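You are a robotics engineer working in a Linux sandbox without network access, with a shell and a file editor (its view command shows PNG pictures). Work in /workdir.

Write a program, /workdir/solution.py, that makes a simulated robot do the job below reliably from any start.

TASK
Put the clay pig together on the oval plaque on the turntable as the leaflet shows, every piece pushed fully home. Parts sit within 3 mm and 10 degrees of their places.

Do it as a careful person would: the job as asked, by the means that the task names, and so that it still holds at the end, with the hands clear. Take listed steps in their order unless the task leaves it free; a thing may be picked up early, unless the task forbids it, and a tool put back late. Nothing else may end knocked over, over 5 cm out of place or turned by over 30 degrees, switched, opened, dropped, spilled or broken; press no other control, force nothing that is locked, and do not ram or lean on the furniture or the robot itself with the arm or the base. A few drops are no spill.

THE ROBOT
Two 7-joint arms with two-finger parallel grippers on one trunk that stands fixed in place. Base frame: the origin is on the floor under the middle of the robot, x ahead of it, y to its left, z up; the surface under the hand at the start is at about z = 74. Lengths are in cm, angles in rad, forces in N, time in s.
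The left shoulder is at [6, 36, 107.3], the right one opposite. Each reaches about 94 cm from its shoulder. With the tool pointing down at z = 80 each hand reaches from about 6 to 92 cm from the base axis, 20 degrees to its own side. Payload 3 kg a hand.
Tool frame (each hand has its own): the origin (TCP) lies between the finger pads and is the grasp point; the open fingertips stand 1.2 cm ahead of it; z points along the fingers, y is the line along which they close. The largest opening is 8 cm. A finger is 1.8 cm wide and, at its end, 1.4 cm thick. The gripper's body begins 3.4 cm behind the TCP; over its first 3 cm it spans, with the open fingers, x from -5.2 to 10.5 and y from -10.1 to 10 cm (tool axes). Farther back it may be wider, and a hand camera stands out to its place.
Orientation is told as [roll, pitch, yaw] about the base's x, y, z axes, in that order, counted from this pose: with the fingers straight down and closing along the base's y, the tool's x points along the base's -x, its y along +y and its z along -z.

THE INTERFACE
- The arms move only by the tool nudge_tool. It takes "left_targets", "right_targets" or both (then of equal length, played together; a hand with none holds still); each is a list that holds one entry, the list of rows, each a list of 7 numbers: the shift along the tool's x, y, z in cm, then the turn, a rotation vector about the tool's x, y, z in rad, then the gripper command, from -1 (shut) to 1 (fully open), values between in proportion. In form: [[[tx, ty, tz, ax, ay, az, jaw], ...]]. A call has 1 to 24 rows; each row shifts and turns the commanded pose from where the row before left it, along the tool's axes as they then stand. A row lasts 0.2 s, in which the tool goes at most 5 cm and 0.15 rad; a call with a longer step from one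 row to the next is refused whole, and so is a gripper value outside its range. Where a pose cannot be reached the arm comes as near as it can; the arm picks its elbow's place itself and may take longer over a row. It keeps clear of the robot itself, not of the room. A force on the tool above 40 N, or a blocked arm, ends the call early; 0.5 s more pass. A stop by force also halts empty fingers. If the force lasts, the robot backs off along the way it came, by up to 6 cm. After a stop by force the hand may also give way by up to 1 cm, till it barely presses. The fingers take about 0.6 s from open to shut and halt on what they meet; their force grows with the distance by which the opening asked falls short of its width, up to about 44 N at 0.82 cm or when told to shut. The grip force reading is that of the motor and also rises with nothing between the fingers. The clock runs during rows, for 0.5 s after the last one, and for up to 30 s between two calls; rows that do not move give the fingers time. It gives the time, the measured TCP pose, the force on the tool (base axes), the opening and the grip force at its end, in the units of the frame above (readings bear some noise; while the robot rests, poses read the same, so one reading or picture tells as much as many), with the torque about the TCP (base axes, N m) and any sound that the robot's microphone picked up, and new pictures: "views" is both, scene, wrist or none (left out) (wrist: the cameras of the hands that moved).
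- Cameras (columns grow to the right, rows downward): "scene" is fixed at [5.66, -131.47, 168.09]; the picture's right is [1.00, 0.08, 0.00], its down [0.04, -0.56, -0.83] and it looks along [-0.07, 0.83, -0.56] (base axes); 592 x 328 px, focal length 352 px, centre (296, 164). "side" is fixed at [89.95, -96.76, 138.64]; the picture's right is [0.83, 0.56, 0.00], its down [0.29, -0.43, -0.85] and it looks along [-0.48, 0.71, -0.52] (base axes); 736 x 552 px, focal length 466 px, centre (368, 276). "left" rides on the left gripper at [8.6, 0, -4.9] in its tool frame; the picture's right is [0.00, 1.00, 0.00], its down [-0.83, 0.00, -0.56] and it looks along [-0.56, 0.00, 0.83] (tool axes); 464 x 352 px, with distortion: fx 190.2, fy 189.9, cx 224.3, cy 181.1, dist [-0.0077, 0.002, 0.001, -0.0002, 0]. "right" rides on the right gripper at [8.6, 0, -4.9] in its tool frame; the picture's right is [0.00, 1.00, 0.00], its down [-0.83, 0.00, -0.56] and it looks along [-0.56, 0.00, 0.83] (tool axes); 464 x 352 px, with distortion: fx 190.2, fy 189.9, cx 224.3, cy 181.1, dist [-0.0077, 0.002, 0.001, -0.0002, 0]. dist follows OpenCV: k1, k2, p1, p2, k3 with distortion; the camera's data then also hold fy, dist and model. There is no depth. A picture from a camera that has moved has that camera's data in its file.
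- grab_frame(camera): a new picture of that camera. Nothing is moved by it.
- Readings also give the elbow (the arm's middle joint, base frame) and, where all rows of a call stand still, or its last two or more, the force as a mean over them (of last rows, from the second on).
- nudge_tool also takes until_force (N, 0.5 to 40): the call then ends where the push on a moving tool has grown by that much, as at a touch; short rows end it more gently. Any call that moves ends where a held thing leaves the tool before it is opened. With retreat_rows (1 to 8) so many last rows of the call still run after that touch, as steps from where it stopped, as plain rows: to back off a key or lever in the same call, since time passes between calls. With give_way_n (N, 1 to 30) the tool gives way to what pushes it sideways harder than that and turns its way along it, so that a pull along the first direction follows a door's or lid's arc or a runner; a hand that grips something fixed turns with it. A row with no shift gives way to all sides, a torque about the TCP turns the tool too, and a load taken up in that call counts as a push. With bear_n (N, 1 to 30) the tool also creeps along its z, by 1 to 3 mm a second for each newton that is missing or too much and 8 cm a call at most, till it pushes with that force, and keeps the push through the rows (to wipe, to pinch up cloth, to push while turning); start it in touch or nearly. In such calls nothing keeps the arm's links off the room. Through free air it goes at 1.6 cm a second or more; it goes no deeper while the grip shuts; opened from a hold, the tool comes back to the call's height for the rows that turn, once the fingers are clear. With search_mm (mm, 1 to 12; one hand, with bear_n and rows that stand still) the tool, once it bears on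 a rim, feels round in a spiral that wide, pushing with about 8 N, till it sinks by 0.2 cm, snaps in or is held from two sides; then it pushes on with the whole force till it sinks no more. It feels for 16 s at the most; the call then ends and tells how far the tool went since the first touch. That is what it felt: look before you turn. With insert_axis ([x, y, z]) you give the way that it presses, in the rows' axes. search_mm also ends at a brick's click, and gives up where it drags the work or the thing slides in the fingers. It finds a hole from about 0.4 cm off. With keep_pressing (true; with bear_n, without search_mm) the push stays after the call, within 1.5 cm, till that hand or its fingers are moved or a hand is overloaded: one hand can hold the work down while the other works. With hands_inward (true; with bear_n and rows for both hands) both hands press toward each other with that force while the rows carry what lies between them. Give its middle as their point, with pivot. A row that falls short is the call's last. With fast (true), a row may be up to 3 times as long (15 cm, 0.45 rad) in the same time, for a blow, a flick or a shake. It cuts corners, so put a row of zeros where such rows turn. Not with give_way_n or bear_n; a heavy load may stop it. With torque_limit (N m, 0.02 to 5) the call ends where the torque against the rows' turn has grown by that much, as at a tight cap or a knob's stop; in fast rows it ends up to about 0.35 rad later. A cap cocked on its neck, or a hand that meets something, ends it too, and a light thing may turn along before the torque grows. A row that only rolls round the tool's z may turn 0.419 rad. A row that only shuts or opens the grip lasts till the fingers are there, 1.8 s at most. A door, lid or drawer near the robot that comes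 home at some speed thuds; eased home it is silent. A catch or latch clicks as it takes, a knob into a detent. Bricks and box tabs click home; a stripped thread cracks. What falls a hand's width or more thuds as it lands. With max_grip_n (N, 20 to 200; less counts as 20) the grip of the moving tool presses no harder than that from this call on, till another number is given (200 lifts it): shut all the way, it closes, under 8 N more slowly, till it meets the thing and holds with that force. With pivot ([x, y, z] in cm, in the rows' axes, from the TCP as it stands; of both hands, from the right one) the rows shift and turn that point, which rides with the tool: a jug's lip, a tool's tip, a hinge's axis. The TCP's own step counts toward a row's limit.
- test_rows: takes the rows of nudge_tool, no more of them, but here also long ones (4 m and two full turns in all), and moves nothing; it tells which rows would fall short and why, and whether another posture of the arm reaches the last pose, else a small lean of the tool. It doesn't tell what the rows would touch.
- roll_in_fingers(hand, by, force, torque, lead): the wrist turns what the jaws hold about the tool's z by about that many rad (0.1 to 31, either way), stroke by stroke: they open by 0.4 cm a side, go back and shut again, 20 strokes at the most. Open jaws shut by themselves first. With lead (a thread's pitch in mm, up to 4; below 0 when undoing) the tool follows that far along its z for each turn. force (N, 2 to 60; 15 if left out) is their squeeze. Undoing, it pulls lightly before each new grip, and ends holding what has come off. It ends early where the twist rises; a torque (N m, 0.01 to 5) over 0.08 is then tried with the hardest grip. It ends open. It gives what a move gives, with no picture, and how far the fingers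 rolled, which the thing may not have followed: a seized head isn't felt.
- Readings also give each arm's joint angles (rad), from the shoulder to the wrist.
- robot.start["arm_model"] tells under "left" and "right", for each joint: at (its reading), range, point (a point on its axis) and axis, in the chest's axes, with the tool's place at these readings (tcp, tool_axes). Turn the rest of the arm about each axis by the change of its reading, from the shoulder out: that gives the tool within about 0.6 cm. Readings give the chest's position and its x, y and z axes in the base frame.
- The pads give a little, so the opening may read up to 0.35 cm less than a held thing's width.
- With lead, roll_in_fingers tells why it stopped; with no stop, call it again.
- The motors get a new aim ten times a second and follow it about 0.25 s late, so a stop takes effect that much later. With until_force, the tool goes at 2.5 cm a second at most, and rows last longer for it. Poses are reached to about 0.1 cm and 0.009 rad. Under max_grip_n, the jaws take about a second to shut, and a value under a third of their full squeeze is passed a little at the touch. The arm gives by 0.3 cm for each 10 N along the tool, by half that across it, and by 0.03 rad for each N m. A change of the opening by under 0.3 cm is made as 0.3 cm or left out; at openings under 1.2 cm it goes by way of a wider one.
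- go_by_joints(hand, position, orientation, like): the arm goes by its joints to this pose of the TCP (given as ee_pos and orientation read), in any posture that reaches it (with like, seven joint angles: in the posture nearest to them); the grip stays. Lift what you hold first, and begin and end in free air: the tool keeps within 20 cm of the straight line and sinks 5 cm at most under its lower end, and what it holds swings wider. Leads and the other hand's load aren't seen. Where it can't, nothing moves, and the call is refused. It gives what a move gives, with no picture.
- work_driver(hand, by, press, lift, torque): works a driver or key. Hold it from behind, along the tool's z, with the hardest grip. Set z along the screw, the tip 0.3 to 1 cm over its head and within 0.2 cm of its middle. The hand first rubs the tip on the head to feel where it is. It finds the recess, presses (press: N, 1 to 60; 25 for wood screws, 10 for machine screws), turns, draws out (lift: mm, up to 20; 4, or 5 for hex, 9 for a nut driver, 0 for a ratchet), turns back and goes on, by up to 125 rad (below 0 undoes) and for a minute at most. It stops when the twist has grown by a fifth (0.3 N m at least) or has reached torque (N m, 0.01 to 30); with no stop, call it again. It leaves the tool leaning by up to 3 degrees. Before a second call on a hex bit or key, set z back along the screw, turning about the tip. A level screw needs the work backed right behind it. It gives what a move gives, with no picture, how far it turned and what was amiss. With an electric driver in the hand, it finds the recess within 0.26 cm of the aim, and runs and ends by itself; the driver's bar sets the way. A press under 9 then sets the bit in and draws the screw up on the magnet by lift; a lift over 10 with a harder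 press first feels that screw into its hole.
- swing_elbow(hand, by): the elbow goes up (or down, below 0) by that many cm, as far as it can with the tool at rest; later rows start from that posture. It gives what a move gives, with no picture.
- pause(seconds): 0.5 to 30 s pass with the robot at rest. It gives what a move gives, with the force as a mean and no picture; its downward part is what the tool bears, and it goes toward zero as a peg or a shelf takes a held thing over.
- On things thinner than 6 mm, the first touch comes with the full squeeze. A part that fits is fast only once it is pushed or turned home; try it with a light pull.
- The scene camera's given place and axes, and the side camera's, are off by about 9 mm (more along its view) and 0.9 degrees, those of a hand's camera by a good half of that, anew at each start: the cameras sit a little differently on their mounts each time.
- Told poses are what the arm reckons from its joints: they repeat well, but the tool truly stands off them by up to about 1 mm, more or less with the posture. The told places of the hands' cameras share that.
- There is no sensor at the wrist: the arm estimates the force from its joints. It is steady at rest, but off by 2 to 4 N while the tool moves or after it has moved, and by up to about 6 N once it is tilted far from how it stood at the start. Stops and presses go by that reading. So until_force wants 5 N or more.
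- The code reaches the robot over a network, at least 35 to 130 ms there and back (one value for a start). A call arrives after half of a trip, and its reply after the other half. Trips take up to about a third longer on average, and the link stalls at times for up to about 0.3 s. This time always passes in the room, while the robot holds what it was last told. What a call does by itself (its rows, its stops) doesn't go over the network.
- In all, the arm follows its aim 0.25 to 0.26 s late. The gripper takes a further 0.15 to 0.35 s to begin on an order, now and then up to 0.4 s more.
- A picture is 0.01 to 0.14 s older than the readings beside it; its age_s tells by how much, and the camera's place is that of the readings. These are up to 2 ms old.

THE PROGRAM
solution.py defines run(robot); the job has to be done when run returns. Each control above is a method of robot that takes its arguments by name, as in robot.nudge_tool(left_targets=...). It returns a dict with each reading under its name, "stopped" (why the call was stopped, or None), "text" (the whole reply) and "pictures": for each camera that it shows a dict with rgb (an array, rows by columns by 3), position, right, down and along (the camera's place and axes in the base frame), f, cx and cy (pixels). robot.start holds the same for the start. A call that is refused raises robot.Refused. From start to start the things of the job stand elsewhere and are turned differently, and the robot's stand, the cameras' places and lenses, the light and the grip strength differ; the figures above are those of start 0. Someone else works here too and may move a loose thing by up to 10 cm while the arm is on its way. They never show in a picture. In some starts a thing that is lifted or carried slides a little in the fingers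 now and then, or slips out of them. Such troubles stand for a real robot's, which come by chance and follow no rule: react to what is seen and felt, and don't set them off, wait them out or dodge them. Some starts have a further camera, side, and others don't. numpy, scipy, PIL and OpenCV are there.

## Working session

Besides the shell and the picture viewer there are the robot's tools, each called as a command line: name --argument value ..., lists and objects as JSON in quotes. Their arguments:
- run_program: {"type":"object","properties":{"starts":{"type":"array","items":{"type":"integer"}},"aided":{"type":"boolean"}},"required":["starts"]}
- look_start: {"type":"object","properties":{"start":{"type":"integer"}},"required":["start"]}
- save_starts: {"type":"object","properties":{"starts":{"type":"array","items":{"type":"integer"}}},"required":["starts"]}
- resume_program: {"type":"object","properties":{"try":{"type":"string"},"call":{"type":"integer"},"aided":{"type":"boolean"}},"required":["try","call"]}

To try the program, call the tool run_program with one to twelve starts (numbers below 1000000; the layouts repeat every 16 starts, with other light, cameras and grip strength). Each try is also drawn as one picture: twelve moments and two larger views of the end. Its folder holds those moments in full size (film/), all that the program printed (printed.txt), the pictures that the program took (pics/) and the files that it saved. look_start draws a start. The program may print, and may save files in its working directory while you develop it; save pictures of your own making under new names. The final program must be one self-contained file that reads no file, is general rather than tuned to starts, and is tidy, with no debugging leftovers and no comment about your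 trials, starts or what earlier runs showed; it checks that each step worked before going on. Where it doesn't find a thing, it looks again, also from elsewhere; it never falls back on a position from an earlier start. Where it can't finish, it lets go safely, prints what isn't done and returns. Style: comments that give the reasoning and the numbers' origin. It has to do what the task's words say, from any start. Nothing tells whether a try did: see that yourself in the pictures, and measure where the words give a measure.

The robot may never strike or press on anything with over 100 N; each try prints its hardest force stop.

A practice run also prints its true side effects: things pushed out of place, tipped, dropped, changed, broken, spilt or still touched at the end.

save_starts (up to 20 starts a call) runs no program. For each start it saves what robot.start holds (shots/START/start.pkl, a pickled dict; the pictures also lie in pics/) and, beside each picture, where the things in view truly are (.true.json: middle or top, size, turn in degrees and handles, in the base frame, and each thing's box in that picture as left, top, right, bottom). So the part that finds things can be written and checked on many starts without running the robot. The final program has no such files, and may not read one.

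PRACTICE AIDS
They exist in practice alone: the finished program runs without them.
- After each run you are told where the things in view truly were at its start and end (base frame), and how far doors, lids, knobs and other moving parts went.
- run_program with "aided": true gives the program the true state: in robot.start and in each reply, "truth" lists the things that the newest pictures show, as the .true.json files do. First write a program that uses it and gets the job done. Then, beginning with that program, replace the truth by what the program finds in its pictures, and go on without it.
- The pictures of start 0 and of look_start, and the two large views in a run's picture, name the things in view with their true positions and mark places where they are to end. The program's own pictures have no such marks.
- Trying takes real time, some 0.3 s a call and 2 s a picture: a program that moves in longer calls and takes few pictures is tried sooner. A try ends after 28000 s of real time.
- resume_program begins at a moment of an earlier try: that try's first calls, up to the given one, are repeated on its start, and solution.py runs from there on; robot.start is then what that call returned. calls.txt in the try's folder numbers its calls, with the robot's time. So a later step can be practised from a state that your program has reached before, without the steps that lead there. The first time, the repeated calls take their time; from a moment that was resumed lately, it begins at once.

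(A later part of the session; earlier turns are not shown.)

```bash
cd /workdir; cat src/g_rig.py src/h_plan.py
```

```text
# ----------------------------------------------------------------------------------------------
# Moving the arms
# ----------------------------------------------------------------------------------------------
MOST_ROWS, MOST_TURN = 24, 0.12     # of a call and of a row; the interface allows 0.15 rad
WIDEST = 8.0
PARKED = np.array([38.0, 33.0, 108.0])      # the left hand; the right one opposite
TUCKED = np.array([33.0, 56.0, 116.0])      # for when the other hand comes right across


class Setback(Exception):
    """A step did not go as planned; the job takes stock and tries again. Near is the place round
    which a part now has to be looked for."""

    def __init__(self, reason, near=None):
        super().__init__(reason)
        self.near = near


class NoWay(Setback):
    """The arm cannot get there; nothing has been touched."""


def other(hand):
    return HANDS[hand == "left"]


def hops(arm, a, b):
    """The move from posture a to b in pieces for which the robot has no cause to choose a way of its
    own: the tool leaves the straight line by half of what go_by_joints allows at the most."""
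    at = arm.tool(np.linspace(a, b, 9))[:, :3, 3]
    if (np.abs(b - a).max() < 1.8 and np.linalg.norm(at - np.linspace(at[0], at[-1], 9), axis=1).max() < 10
            and at[:, 2].min() > at[[0, -1], 2].min() - 2.5):
        return [b]
    return hops(arm, a, (a + b) / 2) + hops(arm, (a + b) / 2, b)


class Rig:
    """The two arms: their readings, their commanded poses and ways that touch nothing."""

    def __init__(self, robot):
        self.robot, self.read = robot, robot.start
        self.arms = {hand: Arm(hand, robot.start) for hand in HANDS}
        self.aim = {hand: self.tool(hand) for hand in HANDS}        # rows count from here
        self.opening = {hand: WIDEST for hand in HANDS}             # as last asked for
        self.load = {hand: None for hand in HANDS}                  # a thing, posed in the tool's frame
        self.trail = {hand: [] for hand in HANDS}                   # postures that lead back
        self.shunned = {hand: [] for hand in HANDS}                 # and those that could not be got to
        self.daring = 0     # once a step drags on, the hand may come that much nearer to the pig
        self.dice, self.room = np.random.default_rng(0), None

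    def tool(self, hand):
        return pose(Rotation.from_euler("xyz", self.read[hand + "_orientation"]).as_matrix() @ TOOL_DOWN,
                    self.read[hand + "_ee_pos"])

    def joints(self, hand):
        return np.array(self.read[hand + "_joint angles"])

    def gap(self, hand):
        return self.read[hand + "_finger_gap"]

    def apart(self, hand, q, gap, other_q=None, other_gap=None):
        """For each of the postures q how far the arm stays from the other arm."""
        arm, second = self.arms[hand], self.arms[other(hand)]
        other_q = self.joints(other(hand)) if other_q is None else other_q
        other_gap = self.gap(other(hand)) if other_gap is None else other_gap
        mine, theirs = arm_balls(arm, q), arm_balls(second, other_q)
        to_tool, their_tool = inverse(arm.tool(q)), second.tool(other_q)
        return np.minimum.reduce([
            (np.linalg.norm(mine[:, :, None] - theirs, axis=-1) - BALL_RADII[:, None] - BALL_RADII).min((1, 2)),
            (outside_gripper(place(to_tool, theirs), gap) - BALL_RADII).min(1),
            (outside_gripper(place(inverse(their_tool), mine), other_gap) - BALL_RADII).min(1),
            outside_gripper(place(to_tool @ their_tool, gripper_skin(other_gap)), gap).min(1),
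            outside_gripper(place(inverse(to_tool @ their_tool), gripper_skin(gap)), other_gap).min(1)])

    def arm_clearance(self, hand, q):
        """How far the arm's links stay from the room and the trunk, and its forearm from its own gripper."""
        arm = self.arms[hand]
        balls, tools = arm_balls(arm, q), arm.tool(q)
        own = outside_gripper(place(inverse(tools), balls[:, :8]), WIDEST) - BALL_RADII[:8] + 1
        x, y, z = np.moveaxis(np.concatenate([balls[:, 6:], place(tools, PALM_SKIN[::9])], 1), -1, 0)
        trunk = np.maximum(np.hypot(x - arm.shoulder[0], np.abs(y) - abs(arm.shoulder[1])), z - arm.shoulder[2])
        trunk[:, :len(BALL_RADII) - 6] -= BALL_RADII[6:]
        mast = np.hypot(balls[..., 0] - MAST_X, balls[..., 1]) - BALL_RADII
        return np.minimum.reduce([self.room.ball_clearance(balls, BALL_RADII), own.min(1),
                                  trunk.min(1) - SHOULDER_RADIUS, mast.min(1) - MAST_RADIUS]
                                 + [20 * (np.abs(q - shunned).max(1) - 0.25) for shunned in self.shunned[hand]])

    def clearance(self, hand, q):
        """The same for arm, gripper and load. A load stays over the table, in case that it slips."""
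        tools, load = self.arms[hand].tool(q), self.load[hand]
        out = [self.room.clearance(tools, self.gap(hand)), self.arm_clearance(hand, q) + 1,
               self.apart(hand, q, self.gap(hand))]
        if load is not None:
            out += [self.room.ball_clearance(place(tools @ load.T, skin(load)[::5]), 0),
                    self.room.inside_table(tools[:, :3, 3]) / 3]
        return np.minimum.reduce(out)

    def postures(self, hand, T, near=None):
        """The postures for a tool pose in which the arm is clear of the room, best first."""
        arm = self.arms[hand]
        q = arm.postures(T)
        near = self.joints(hand) if near is None else near
        if not len(q):
            return q
        room = self.arm_clearance(hand, q)
        order = np.argsort(arm.awkwardness(q) + 0.04 * np.sum((q - near) ** 2, 1) + 0.6 * np.exp(-np.abs(room)))
        return q[order[room[order] > 0]]

    def way(self, hand, goal):
        """Postures on a free way to the goal, straight in the joints between them; None without one.
        The ways that are tried lead by poses drawn back from, or lifted over, the two ends, and by
        those that the arm came by."""
        arm, start = self.arms[hand], self.joints(hand)
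        least = np.minimum(1.8, self.clearance(hand, np.array([start, goal])) - 0.25)

        def free(a, b):
            travel = np.linalg.norm(np.diff(arm.tool(np.linspace(a, b, 9))[:, :3, 3], axis=0), axis=1).sum()
            q = np.linspace(a, b, int((travel + 14 * np.abs(b - a).max()) / 2.0) + 3)[1:-1]
            # Next to an end that is itself near to something, the way may be as near.
            need = np.minimum.reduce([low + 0.5 * np.abs(q - end).max(1) / 0.15 for low, end in zip(least, (start, goal))]
                                     + [np.full(len(q), 1.6)])
            return all(np.all(self.clearance(hand, q[i::4]) > need[i::4]) for i in range(min(4, len(q))))

        if free(start, goal):
            return [goal]
        nodes = [start, goal] + self.trail[hand][-4:]
        for end in (start, goal):
            T = arm.tool(end)
            for by in (8 * EZ - 4 * T[:3, 2], (108 - T[2, 3]) * EZ, 14 * EZ + 12 * arm.side * EY - 8 * EX):
                q = arm.postures(shifted(T, by))
                nodes += list(q[np.argsort(np.sum((q - end) ** 2, 1))[:1]])
        for roll in (start[6], goal[6]):
            nodes.append(np.r_[0, -0.35, 0, 2.25, 0, 1.2, roll])
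        verdicts, worst = {(0, 1): False}, arm.awkwardness(np.array([start, goal])).max() + 1.5
        for _ in range(4):
            cost = np.abs(np.array(nodes)[:, None] - nodes).max(-1) + 0.5
            while True:
                for (i, j), verdict in verdicts.items():
                    cost[i, j] = cost[j, i] = cost[i, j] if verdict else np.inf
                length, before = shortest_path(cost, indices=0, return_predecessors=True)
                if np.isinf(length[1]):
                    break
                chain = [1]
                while chain[0]:
                    chain.insert(0, before[chain[0]])
                for link in zip(chain, chain[1:]):
                    if link not in verdicts:
                        verdicts[link] = free(nodes[link[0]], nodes[link[1]])
                    if not verdicts[link]:
                        break
                else:
                    return [nodes[i] for i in chain[1:]]
            # No luck so far: some postures at random near those that are known.
            more = np.array(nodes)[self.dice.integers(len(nodes), size=80)] + self.dice.normal(0, 0.25, (80, 7))
            more = more[np.all((more > arm.low + JOINT_MARGIN) & (more < arm.high - JOINT_MARGIN), 1)
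                        & (arm.awkwardness(more) < worst)]
            nodes += list(more[self.clearance(hand, more) > 1.8][:6]) if len(more) else []
        return None

    def go(self, hand, T, q=None):
        """Takes the tool to the pose T by a free way, in the posture q or else the best one."""
        arm, choice = self.arms[hand], self.postures(hand, T) if q is None else q[None]
        choice = choice[self.apart(hand, choice, self.gap(hand)) > 0.5] if len(choice) else choice
        way = self.way(hand, choice[0]) if len(choice) else None
        if way is None:
            raise NoWay("there is no free way")
        for node in way:
            self.trail[hand].append(self.joints(hand))
            for hop in hops(arm, self.joints(hand), node):
                self.hop(hand, T if np.allclose(hop, way[-1]) else arm.tool(hop), hop)

    def approach(self, hand, reach):
        """Goes to where a planned reach begins. If that fails, the next plan will be another one."""
        self.park(other(hand))
        if self.apart(hand, reach.run, reach.opening).min() < 6:
            self.park(other(hand), TUCKED)
        try:
            self.go(hand, reach.entry, reach.q)
        except NoWay:
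            self.shunned[hand].append(reach.q)
            raise

    def park(self, hand, spot=PARKED, other_first=True):
        """Takes the hand up and back to its own side, out of the other one's way."""
        at, (x, y, z) = spot * [1, self.arms[hand].side, 1], self.tool(hand)[:3, 3]
        at[1] = min(at[1], self.room.centre[1] + WALL_Y - 14)       # the palm is 21 cm long
        if x < at[0] + 1 and y / at[1] > 0.97 and z > at[2] - 1 and turn_between(self.tool(hand), TOOL_DOWN) < 0.1:
            return
        T = pose(TOOL_DOWN, at)
        if spot is PARKED and self.apart(hand, self.postures(hand, T)[:1], WIDEST).min(initial=99) < 6:
            return self.park(hand, TUCKED, other_first)
        try:
            self.go(hand, T)
        except NoWay:
            if not other_first:
                raise
            self.park(other(hand), TUCKED, False)
            self.go(hand, T)

    def hop(self, hand, T, q):
        """One move by the joints; in two halves if the robot refuses it, as it may a wide turn."""
        angles, start = Rotation.from_matrix(T[:3, :3] @ TOOL_DOWN).as_euler("xyz"), self.joints(hand)
        try:
            self.read = self.robot.go_by_joints(hand=hand, position=T[:3, 3].tolist(),
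                                                orientation=angles.tolist(), like=q.tolist())
        except self.robot.Refused as refusal:
            if np.abs(q - start).max() < 0.3:
                self.shunned[hand].append(q)
                raise NoWay(f"the robot refused a move: {refusal}")
            self.hop(hand, self.arms[hand].tool((start + q) / 2), (start + q) / 2)
            return self.hop(hand, T, q)
        self.aim[hand] = self.tool(hand) if self.read["stopped"] else T
        if self.read["stopped"]:
            raise Setback(self.read["stopped"])

    def play(self, hand, rows, end, **options):
        """One call of rows, after which the commanded pose is end unless the call was stopped."""
        rows = np.c_[rows, np.full(len(rows), self.opening[hand] / 4 - 1)]
        try:
            self.read = self.robot.nudge_tool(**{hand + "_targets": [rows.tolist()]}, **options)
        except self.robot.Refused as refusal:
            raise NoWay(f"the robot refused a move: {refusal}")
        self.aim[hand] = self.tool(hand) if self.read["stopped"] or "bear_n" in options else end
        return not self.read["stopped"]

    def glide(self, hand, *poses, pace=2.5, **options):
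        """Straight moves through the poses, pace cm to a row. Tells whether they ran to their end."""
        run = [self.aim[hand]]
        for T in poses:
            count = max(np.linalg.norm(T[:3, 3] - run[-1][:3, 3]) / pace, turn_between(run[-1], T) / MOST_TURN)
            run += list(blend(run[-1], T, np.linspace(0, 1, int(count) + 2)[1:]))
        for i in range(0, len(run) - 1, MOST_ROWS):
            some = np.array(run[i:i + MOST_ROWS + 1])
            steps = inverse(some[:-1]) @ some[1:]
            if not self.play(hand, np.c_[steps[:, :3, 3], turn_vector(steps[:, :3, :3])], some[-1], **options):
                return False
        return True

    def stand(self, hand, rows=1, **options):
        return self.play(hand, np.zeros((rows, 6)), self.aim[hand], **options)

    def jaws(self, hand, opening, **options):
        self.opening[hand] = float(np.clip(opening, 0, WIDEST))
        self.stand(hand, **options)


# ----------------------------------------------------------------------------------------------
# Choosing grips
# ----------------------------------------------------------------------------------------------
PAD_MIDDLE = 0.35           # along the tool's z: a pad runs from 0.5 cm behind the TCP to the tip
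SLACKS = (1.6, 0.7)         # how much wider than a part the fingers open: with room, and without
PUSH_OPENING = 5.0          # two fingers that far apart push the plate without spinning it
PUSH_PLAY = 0.6             # between them and its rim as they come down
SPIN_OPENING = 1.5          # of the fingers that turn the plate by its top
STAND_OFF = 2.0             # from a seat's entry to the first touch
LET_GO = 0.8                # how much wider than a part the fingers open to let go of it
AWKWARD = 12.5              # a plan that costs more hangs on the pads' edges: better to shift the part first
TIPS_OVER = 35 * DEG        # a part that is let go no further than this off a way of lying falls into it


@dataclass
class Reach:
    """A tool pose, the pose from which a straight move leads there, and the posture at that one."""
    T: np.ndarray
    entry: np.ndarray
    q: np.ndarray
    opening: float
    run: np.ndarray         # the postures on the way in
    cost: float
    onward: float = 0       # for a place to rest: the cost of taking the part on from there


def grip_styles(upright, contacts, leans):
    """Grips from tool axes [azimuth] and the points midway between the two contacts. A style is a
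    lean about the closing line and the spot on the pads that meets the contacts. Returns the tool's
    poses [style, azimuth] and a cost to each style that grows as the spot nears the pad's edge."""
    spots = [(0, PAD_MIDDLE), (0, 0.62), (0, 0.8), (0.3, 0.62), (-0.3, 0.62), (0.52, 0.82), (-0.52, 0.82)]
    lean, u, w = np.array([(a * DEG, *spot) for a in leans for spot in spots]).T
< truncated lines 279-421 >
...at the goal with one grip, or None."""
    size, room = KINDS[part.kind], rig.room
    grips, widths, grip_cost, seat_cost = choice or seating_grips(rig, part, goal)
    if not len(grips):
        return None
    picks, seats = part.T @ grips, goal @ grips
    pick_cost, openings = pick_costs(room, part, picks, widths)
    pick_cost += grip_cost
    # From one azimuth at the pick, the part's symmetry leads to these at the seat.
    count = len(widths)
    offsets = np.arange(0, count, count // (size.turns or count))
    partners = (np.arange(count)[:, None] + offsets) % count
    seat_wanted = np.isfinite(seat_cost) & np.isfinite(pick_cost)[:, partners].any(2)
    pick_wanted = np.isfinite(pick_cost) & np.isfinite(seat_cost)[:, partners].any(2)
    options = []
    for hand in HANDS:
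        first = pick_cost + posture_costs(rig.arms[hand], picks, pick_wanted)
        second = seat_cost + posture_costs(rig.arms[hand], seats, seat_wanted)
        total = first[:, :, None] + second[:, partners]
        options += [(total[s, a, k], hand, s, a, partners[a, k]) for s, a, k in np.argwhere(np.isfinite(total))]
    best, picked, seated = None, {}, {}
    for rough, hand, s, a, b in sorted(options):
        if best is not None and (rough > best.cost or len(picked) + len(seated) > 40):
            break
        if (hand, s, a) not in picked:
            picked[hand, s, a] = find_reach(rig, hand, picks[s, a], ways_from_table(picks[s, a]), openings[s, a], [part])
        if picked[hand, s, a] and (hand, s, b) not in seated:
            seated[hand, s, b] = find_reach(rig, hand, seats[s, b], [(size.stroke + STAND_OFF) * goal[:3, 2]],
                                            widths[b] + LET_GO, [part], rig.daring)
        pick, seat = picked[hand, s, a], seated.get((hand, s, b))
        if pick and seat:
            cost = max(rough, pick.cost + seat.cost + pick_cost[s, a] + seat_cost[s, b])
            if best is None or cost < best.cost:
                best = Plan(hand, part, pick, seat, widths[a], cost)
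    return best


def plan_seat(rig, hand, goal):
    """The best way to the goal for the part that the hand holds, as it now lies in the fingers. That is
    1 mm off the plan, or so, which the gripper's boxes have to spare."""
    load, opening, daring = rig.load[hand], rig.gap(hand) + LET_GO, rig.daring + 0.1
    size, ways = KINDS[load.kind], []
    tools = (goal @ pose(about(2, np.linspace(0, 2 * np.pi, size.turns or 36, endpoint=False))) @ inverse(load.T))[None]
    costs = tightness(seat_clearances(rig.room, tools, np.full(tools.shape[1], rig.gap(hand))) + daring)
    costs += posture_costs(rig.arms[hand], tools, np.isfinite(costs))
    costs = costs[0] + 0.3 * turn_between(tools[0], rig.tool(hand))
    for i in np.argsort(costs)[:np.isfinite(costs).sum()]:
        reach = find_reach(rig, hand, tools[0, i], [(size.stroke + STAND_OFF) * goal[:3, 2]], opening, (), daring)
        ways += [(reach.cost + costs[i], reach)] if reach else []
        if len(ways) > 3:
            break
    return min(ways, key=lambda way: way[0])[1] if ways else None


def plan_twist(rig, part, angle):
    """A grip on a seated part from which the hand can turn it by that angle about its axis, or None.
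    The plan's second reach is where the turn ends."""
    grips, widths, costs = square_grips(part.kind)
    tools = part.T @ pose(about(2, np.linspace(0, angle, 4)))[:, None, None] @ grips
    for stage in tools:
        costs = costs + tightness(seat_clearances(rig.room, stage, widths, [part])) / 2
    options = []
    for hand in HANDS:
        total = costs + posture_costs(rig.arms[hand], tools[0], np.isfinite(costs))
        options += [(total[s, a], hand, s, a) for s, a in np.argwhere(np.isfinite(total))]
    for cost, hand, s, a in sorted(options)[:30]:
        reaches = [find_reach(rig, hand, T, [(DOWEL + STAND_OFF) * part.T[:3, 2]], widths[a] + LET_GO, [part])
                   for T in tools[[0, -1], s, a]]
        run = rig.arms[hand].follow(reaches[0].run[-1], tools[:, s, a]) if all(reaches) else None
        if run is not None and rig.arm_clearance(hand, run).min() > 0:
            return Plan(hand, part, *reaches, widths[a], cost)
    return None


def unhandiness(kind, rot):
    """How far parts with these axes are from lying in the handiest way; an oval's long axis also has to be level."""
    size = KINDS[kind]
    off = np.abs(np.arccos(np.clip(rot[..., 2, 2], -1, 1)) - size.tilts[0] * DEG)
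    return off + (size.width != size.depth) * np.abs(np.arcsin(np.clip(rot[..., 2, size.long_axis], -1, 1)))


def free_spots(room, part):
    """Level places on the table, the board or the block with room all round, and their costs."""
    spots = grid(np.arange(TABLE_FRONT + 9, TABLE_BACK - 9, 2.0), np.arange(TABLE_END + 9, 44, 2.0), [0])
    spots[:, :2] += room.centre
    spots[:, 2] = room.floor(spots)
    spots = spots[(room.floor(spots, 4) == room.floor(spots, -4)) & (room.distance(spots + 6 * EZ) > 4.5)]
    gaps = [room.beyond_plate(spots - share * room.way_back()) - 2 for share in (0, 0.5, 1)]
    gaps += [np.linalg.norm(spots - middle(thing), axis=1) - thing.solids[0].radius
             for thing in room.loose if thing is not part]
    gap = np.min(gaps, 0) - part.solids[0].radius
    costs = 6 * np.exp(-gap / 3) + np.linalg.norm(spots - middle(part), axis=1) / 15
    costs += 1.5 * (spots[:, 2] == BLOCK_Z) * (KINDS[part.kind].stroke == DOWEL)    # a dowel does not show on the block
    return spots[gap > 2], costs[gap > 2]


def settled(room, kind, T):
    """A part that is let go in the pose T, once it has tipped into the nearest way of lying. In doubt, by up
    to 10 degrees, that is not the handiest one."""
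    size, centre, tilt = KINDS[kind], SHAPES[kind][0].middle, angle_between(T[:3, 2], EZ) / DEG
    rest = min(size.tilts, key=lambda way: abs(way - tilt) + 20 * (way == size.tilts[0]))
    rot = turn(unit(np.cross(EZ, T[:3, 2]) + 1e-6 * EX) * (rest - tilt) * DEG) @ T[:3, :3]
    if size.width != size.depth and 0 < rest < 180:     # an oval rolls onto its flatter side
        rot = rot @ about(2, wrap(2 * np.arctan2(rot[2, 1], rot[2, 0]) + np.pi * (1 - size.long_axis)) / 2)
    part = thing_at(kind, pose(rot, place(T, centre) - rot @ centre))
    part.T[2, 3] += room.floor(middle(part)) - place(part.T, skin(part))[:, 2].min()
    return part


def onward_cost(rig, part, goal, choice):
    """The cost of taking the part to the goal as it lies. If it lies badly, that is nothing so long as it
    can be tipped a good way back."""
    off = unhandiness(part.kind, part.T[:3, :3])
    if off < TIPS_OVER:
        plan = plan_move(rig, part, goal, choice)
        return plan.cost if plan else np.inf
    plan = plan_shift(rig, part)
    left = unhandiness(part.kind, (plan.seat.T @ inverse(plan.pick.T) @ part.T)[:3, :3]) if plan else off
    return 0 if left < off - 60 * DEG else np.inf


def find_rest(rig, hand, part, held, rot, opening, goal=None):
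    """A way to put down the part, which has the pose held in the tool's frame, on a free spot, with
    the tool's axes rot but turned about the vertical; if it can be, so that it can go on to the goal.
    Each turn is tried low down and on the block, beside which the palm can get lower than the part."""
    room, lies, found = rig.room, part.T, []
    spots, costs = free_spots(room, part)
    costs = costs + rig.dice.uniform(0, 40 * rig.daring, len(costs))
    order = np.argsort(costs)
    order = np.r_[order[spots[order, 2] != BLOCK_Z][:54:3], order[spots[order, 2] == BLOCK_Z][:14:2]]
    if not len(order):
        return None
    spots, rots = spots[order], about(2, np.arange(0, 360, 30) * DEG) @ rot
    points = place(pose(rots) @ held, skin(part))
    lowest = np.minimum(points[..., 2].min(1), (gripper_skin(opening) @ rot[2]).min() - 0.12)
    tools = pose(rots, spots[:, None] - np.c_[points.mean(1)[:, :2], lowest])
    costs = costs[order, None] + tightness(clearances(room, tools, np.full(len(rots), opening), [part]))
    costs += posture_costs(rig.arms[hand], tools, np.isfinite(costs))
    levels = [np.where((spots[:, 2:] == BLOCK_Z) == raised, costs, np.inf) for raised in (False, True)]
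    options = sorted((cost, level[:, i].argmin(), i) for level in levels
                     for i, cost in enumerate(level.min(0)) if cost < np.inf)
    choice = goal is not None and seating_grips(rig, part, goal)
    for _, spot, i in options:
        reach = find_reach(rig, hand, tools[spot, i], [5 * EZ], opening, [part])
        if reach and choice:
            part.T = settled(room, part.kind, reach.T @ held).T
            reach.onward, part.T = onward_cost(rig, part, goal, choice), lies
        if reach and reach.onward < AWKWARD:
            return reach
        found += [reach] if reach else []
    return min(found, key=lambda reach: reach.onward, default=None)


def tippings(kind, tools, held, opening):
    """For grips on a part, which has the poses held in the tools' frames: the tools' axes after the
    turn about the closing line that best lays it on a top, and how unhandy it then is."""
    leans = np.arange(-99, 100, 4.5) * DEG
    rot = tools[:, None, :3, :3] @ about(1, leans)
    points = np.concatenate([solid.points for solid in SHAPES[kind]])[::3]
    lowest = (rot[..., 2, :] @ np.swapaxes(place(held, points), 1, 2)).min(-1)
    drop = lowest - (rot[..., 2, :] @ gripper_skin(opening).T).min(-1) + 0.12      # where the hand lands first
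    cost = unhandiness(kind, rot @ held[:, None, :3, :3]) + 0.05 * np.abs(leans) + (drop > 0) * (1.5 + 5 * drop)
    return rot[np.arange(len(rot)), cost.argmin(1)], cost.min(1)


def plan_shift(rig, part, goal=None):
    """A way to move the part to a free spot, turned as far toward its handiest way of lying as the
    hand can turn without touching the top; None if there is none."""
    tools, widths, grip_cost = carrying_grips(part, rig.daring)
    costs, openings = pick_costs(rig.room, part, tools, widths)
    options = np.argwhere(np.isfinite(costs + grip_cost))
    costs, helds = (costs + grip_cost)[tuple(options.T)], inverse(tools[tuple(options.T)]) @ part.T
    rots = np.zeros((len(options), 3, 3))
    for some in np.array_split(np.arange(len(options)), len(options) // 100 + 1) if len(options) else ():
        rots[some], unhandy = tippings(part.kind, tools[tuple(options[some].T)], helds[some], widths.max() + LET_GO)
        costs[some] += 12 * unhandy
    hands = sorted(HANDS, key=lambda hand: np.linalg.norm(rig.arms[hand].shoulder - middle(part)))
    tries = 0
    for i in np.argsort(costs)[:min(600, np.isfinite(costs).sum())]:
        s, a = options[i]
        for hand in hands:
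            if tries < 6 and len(rig.postures(hand, tools[s, a])):
                pick = find_reach(rig, hand, tools[s, a], ways_from_table(tools[s, a]), openings[s, a], [part])
                rest = pick and find_rest(rig, hand, part, helds[i], rots[i], widths[a] + LET_GO, goal)
                tries += bool(pick)
                if rest:
                    return Plan(hand, part, pick, rest, widths[a], costs[i])
    return None


def plan_push(rig, by):
    """A push on the plate's rim that slides the turntable by that much: the hand and its reach.
    None if there is none, or if something stands in the turntable's way."""
    room, pushes, steps = rig.room, [], np.linspace(0.25, 1, 4)[:, None] * by
    points = np.concatenate([place(thing.T, skin(thing)) for thing in room.loose + [room.block]])
    under = (PLATE_RADIUS - FOOT_RADIUS) * (points[:, 2] < PLATE_Z - PLATE_THICKNESS - 0.3)
    if (room.beyond_plate(points - steps[:, None]) + under).min() < 1:
        return None
    for hand, half_turn, lean in itertools.product(HANDS, (0, np.pi), (0, -13, 13, -26, 26)):
        rot = about(2, np.arctan2(by[1], by[0])) @ about(1, lean * DEG) @ about(2, half_turn) @ TOOL_DOWN
        line = pose(rot, room.turntable.T[:3, 3] - 0.4 * EZ - np.arange(14, 19, 0.1)[:, None] * unit(by))
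        fingers = place(line, gripper_skin(PUSH_OPENING)[:2 * len(FINGER_SKIN)])
        T = line[np.argmax(room.distance(fingers).min(1) > PUSH_PLAY - 0.2)]
        reach, tools = find_reach(rig, hand, T, [4 * EZ], PUSH_OPENING), pose(rot, T[:3, 3] + steps)
        run = reach and rig.arms[hand].follow(reach.run[-1], tools)
        gaps = []
        for tool, q, part_way in zip(tools, run, steps) if run is not None else ():
            room.slide_turntable(part_way)
            gaps += [room.clearance(tool[None], PUSH_OPENING)[0], rig.arm_clearance(hand, q[None])[0]]
            room.slide_turntable(-part_way)
        if gaps and min(gaps) > 0.2:
            pushes.append((reach.cost + abs(lean) / 15, hand, reach))
    return min(pushes, key=lambda push: push[0])[1:] if pushes else None


def plan_spin(rig, angle):
    """A fingertip's way on the plate, just inside its rim and with the camera outward, that turns the plate
    by that angle: the hand, its reach and the poses on the arc. None if there is none."""
    room, spins = rig.room, []
    for hand, azimuth in itertools.product(HANDS, np.arange(90, 271, 22.5) * DEG):
        turns = about(2, azimuth + np.linspace(0, angle, int(abs(angle) / 0.1) + 2))
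        tools = pose(turns @ about(2, np.pi) @ TOOL_DOWN, room.turntable.T[:3, 3] + turns @ (PLATE_RADIUS - 2, 0, 1.6))
        reach = find_reach(rig, hand, tools[0], [4 * EZ], SPIN_OPENING)
        run = reach and rig.arms[hand].follow(reach.run[-1], tools)
        if (run is not None and rig.arm_clearance(hand, run).min() > 0.2
                and room.clearance(tools, SPIN_OPENING, room.built).min() > 0.2):
            spins.append((reach.cost + rig.arms[hand].awkwardness(run).max(), hand, reach, tools))
    return min(spins, key=lambda spin: spin[0])[1:] if spins else None


def plan_slide(rig, part):
    """The plate overhangs the board, and the palm cannot get down beside it. This finds a short slide of
    the turntable that frees the part, leaves its foot on the board and can be undone."""
    room, options = rig.room, []
    slides = grid([-7.5, -4, 0, 4, 7.5], [-18, -14, -10, -7, -4, 0, 4, 7, 10, 14, 18], [0]) + room.way_back()
    for by in sorted(slides, key=np.linalg.norm):
        length = np.linalg.norm(by)
        if options and length > options[0][2] + 3:
            break
        if length < 2 or by @ (middle(part) - room.turntable.T[:3, 3]) > 0 or not plan_push(rig, by):
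            continue
        room.slide_turntable(by)
        loose, room.loose = room.loose, [part]
        plan = plan_shift(rig, part)
        room.loose = [thing for thing in loose if thing is not part]
        if plan and (np.linalg.norm(room.way_back()) < 2 or plan_push(rig, room.way_back())):
            options.append((plan.cost + 2 * plan.pick.cost + length / 2, by, length))
        room.loose = loose
        room.slide_turntable(-by)
    return min(options, key=lambda option: option[0])[1] if options else None
```

```bash
cd /workdir; ./build_x e11; python3 -c "import ast;ast.parse(open('solution.py').read())"; wc -l solution.py
```

```text
2973 solution.py
```

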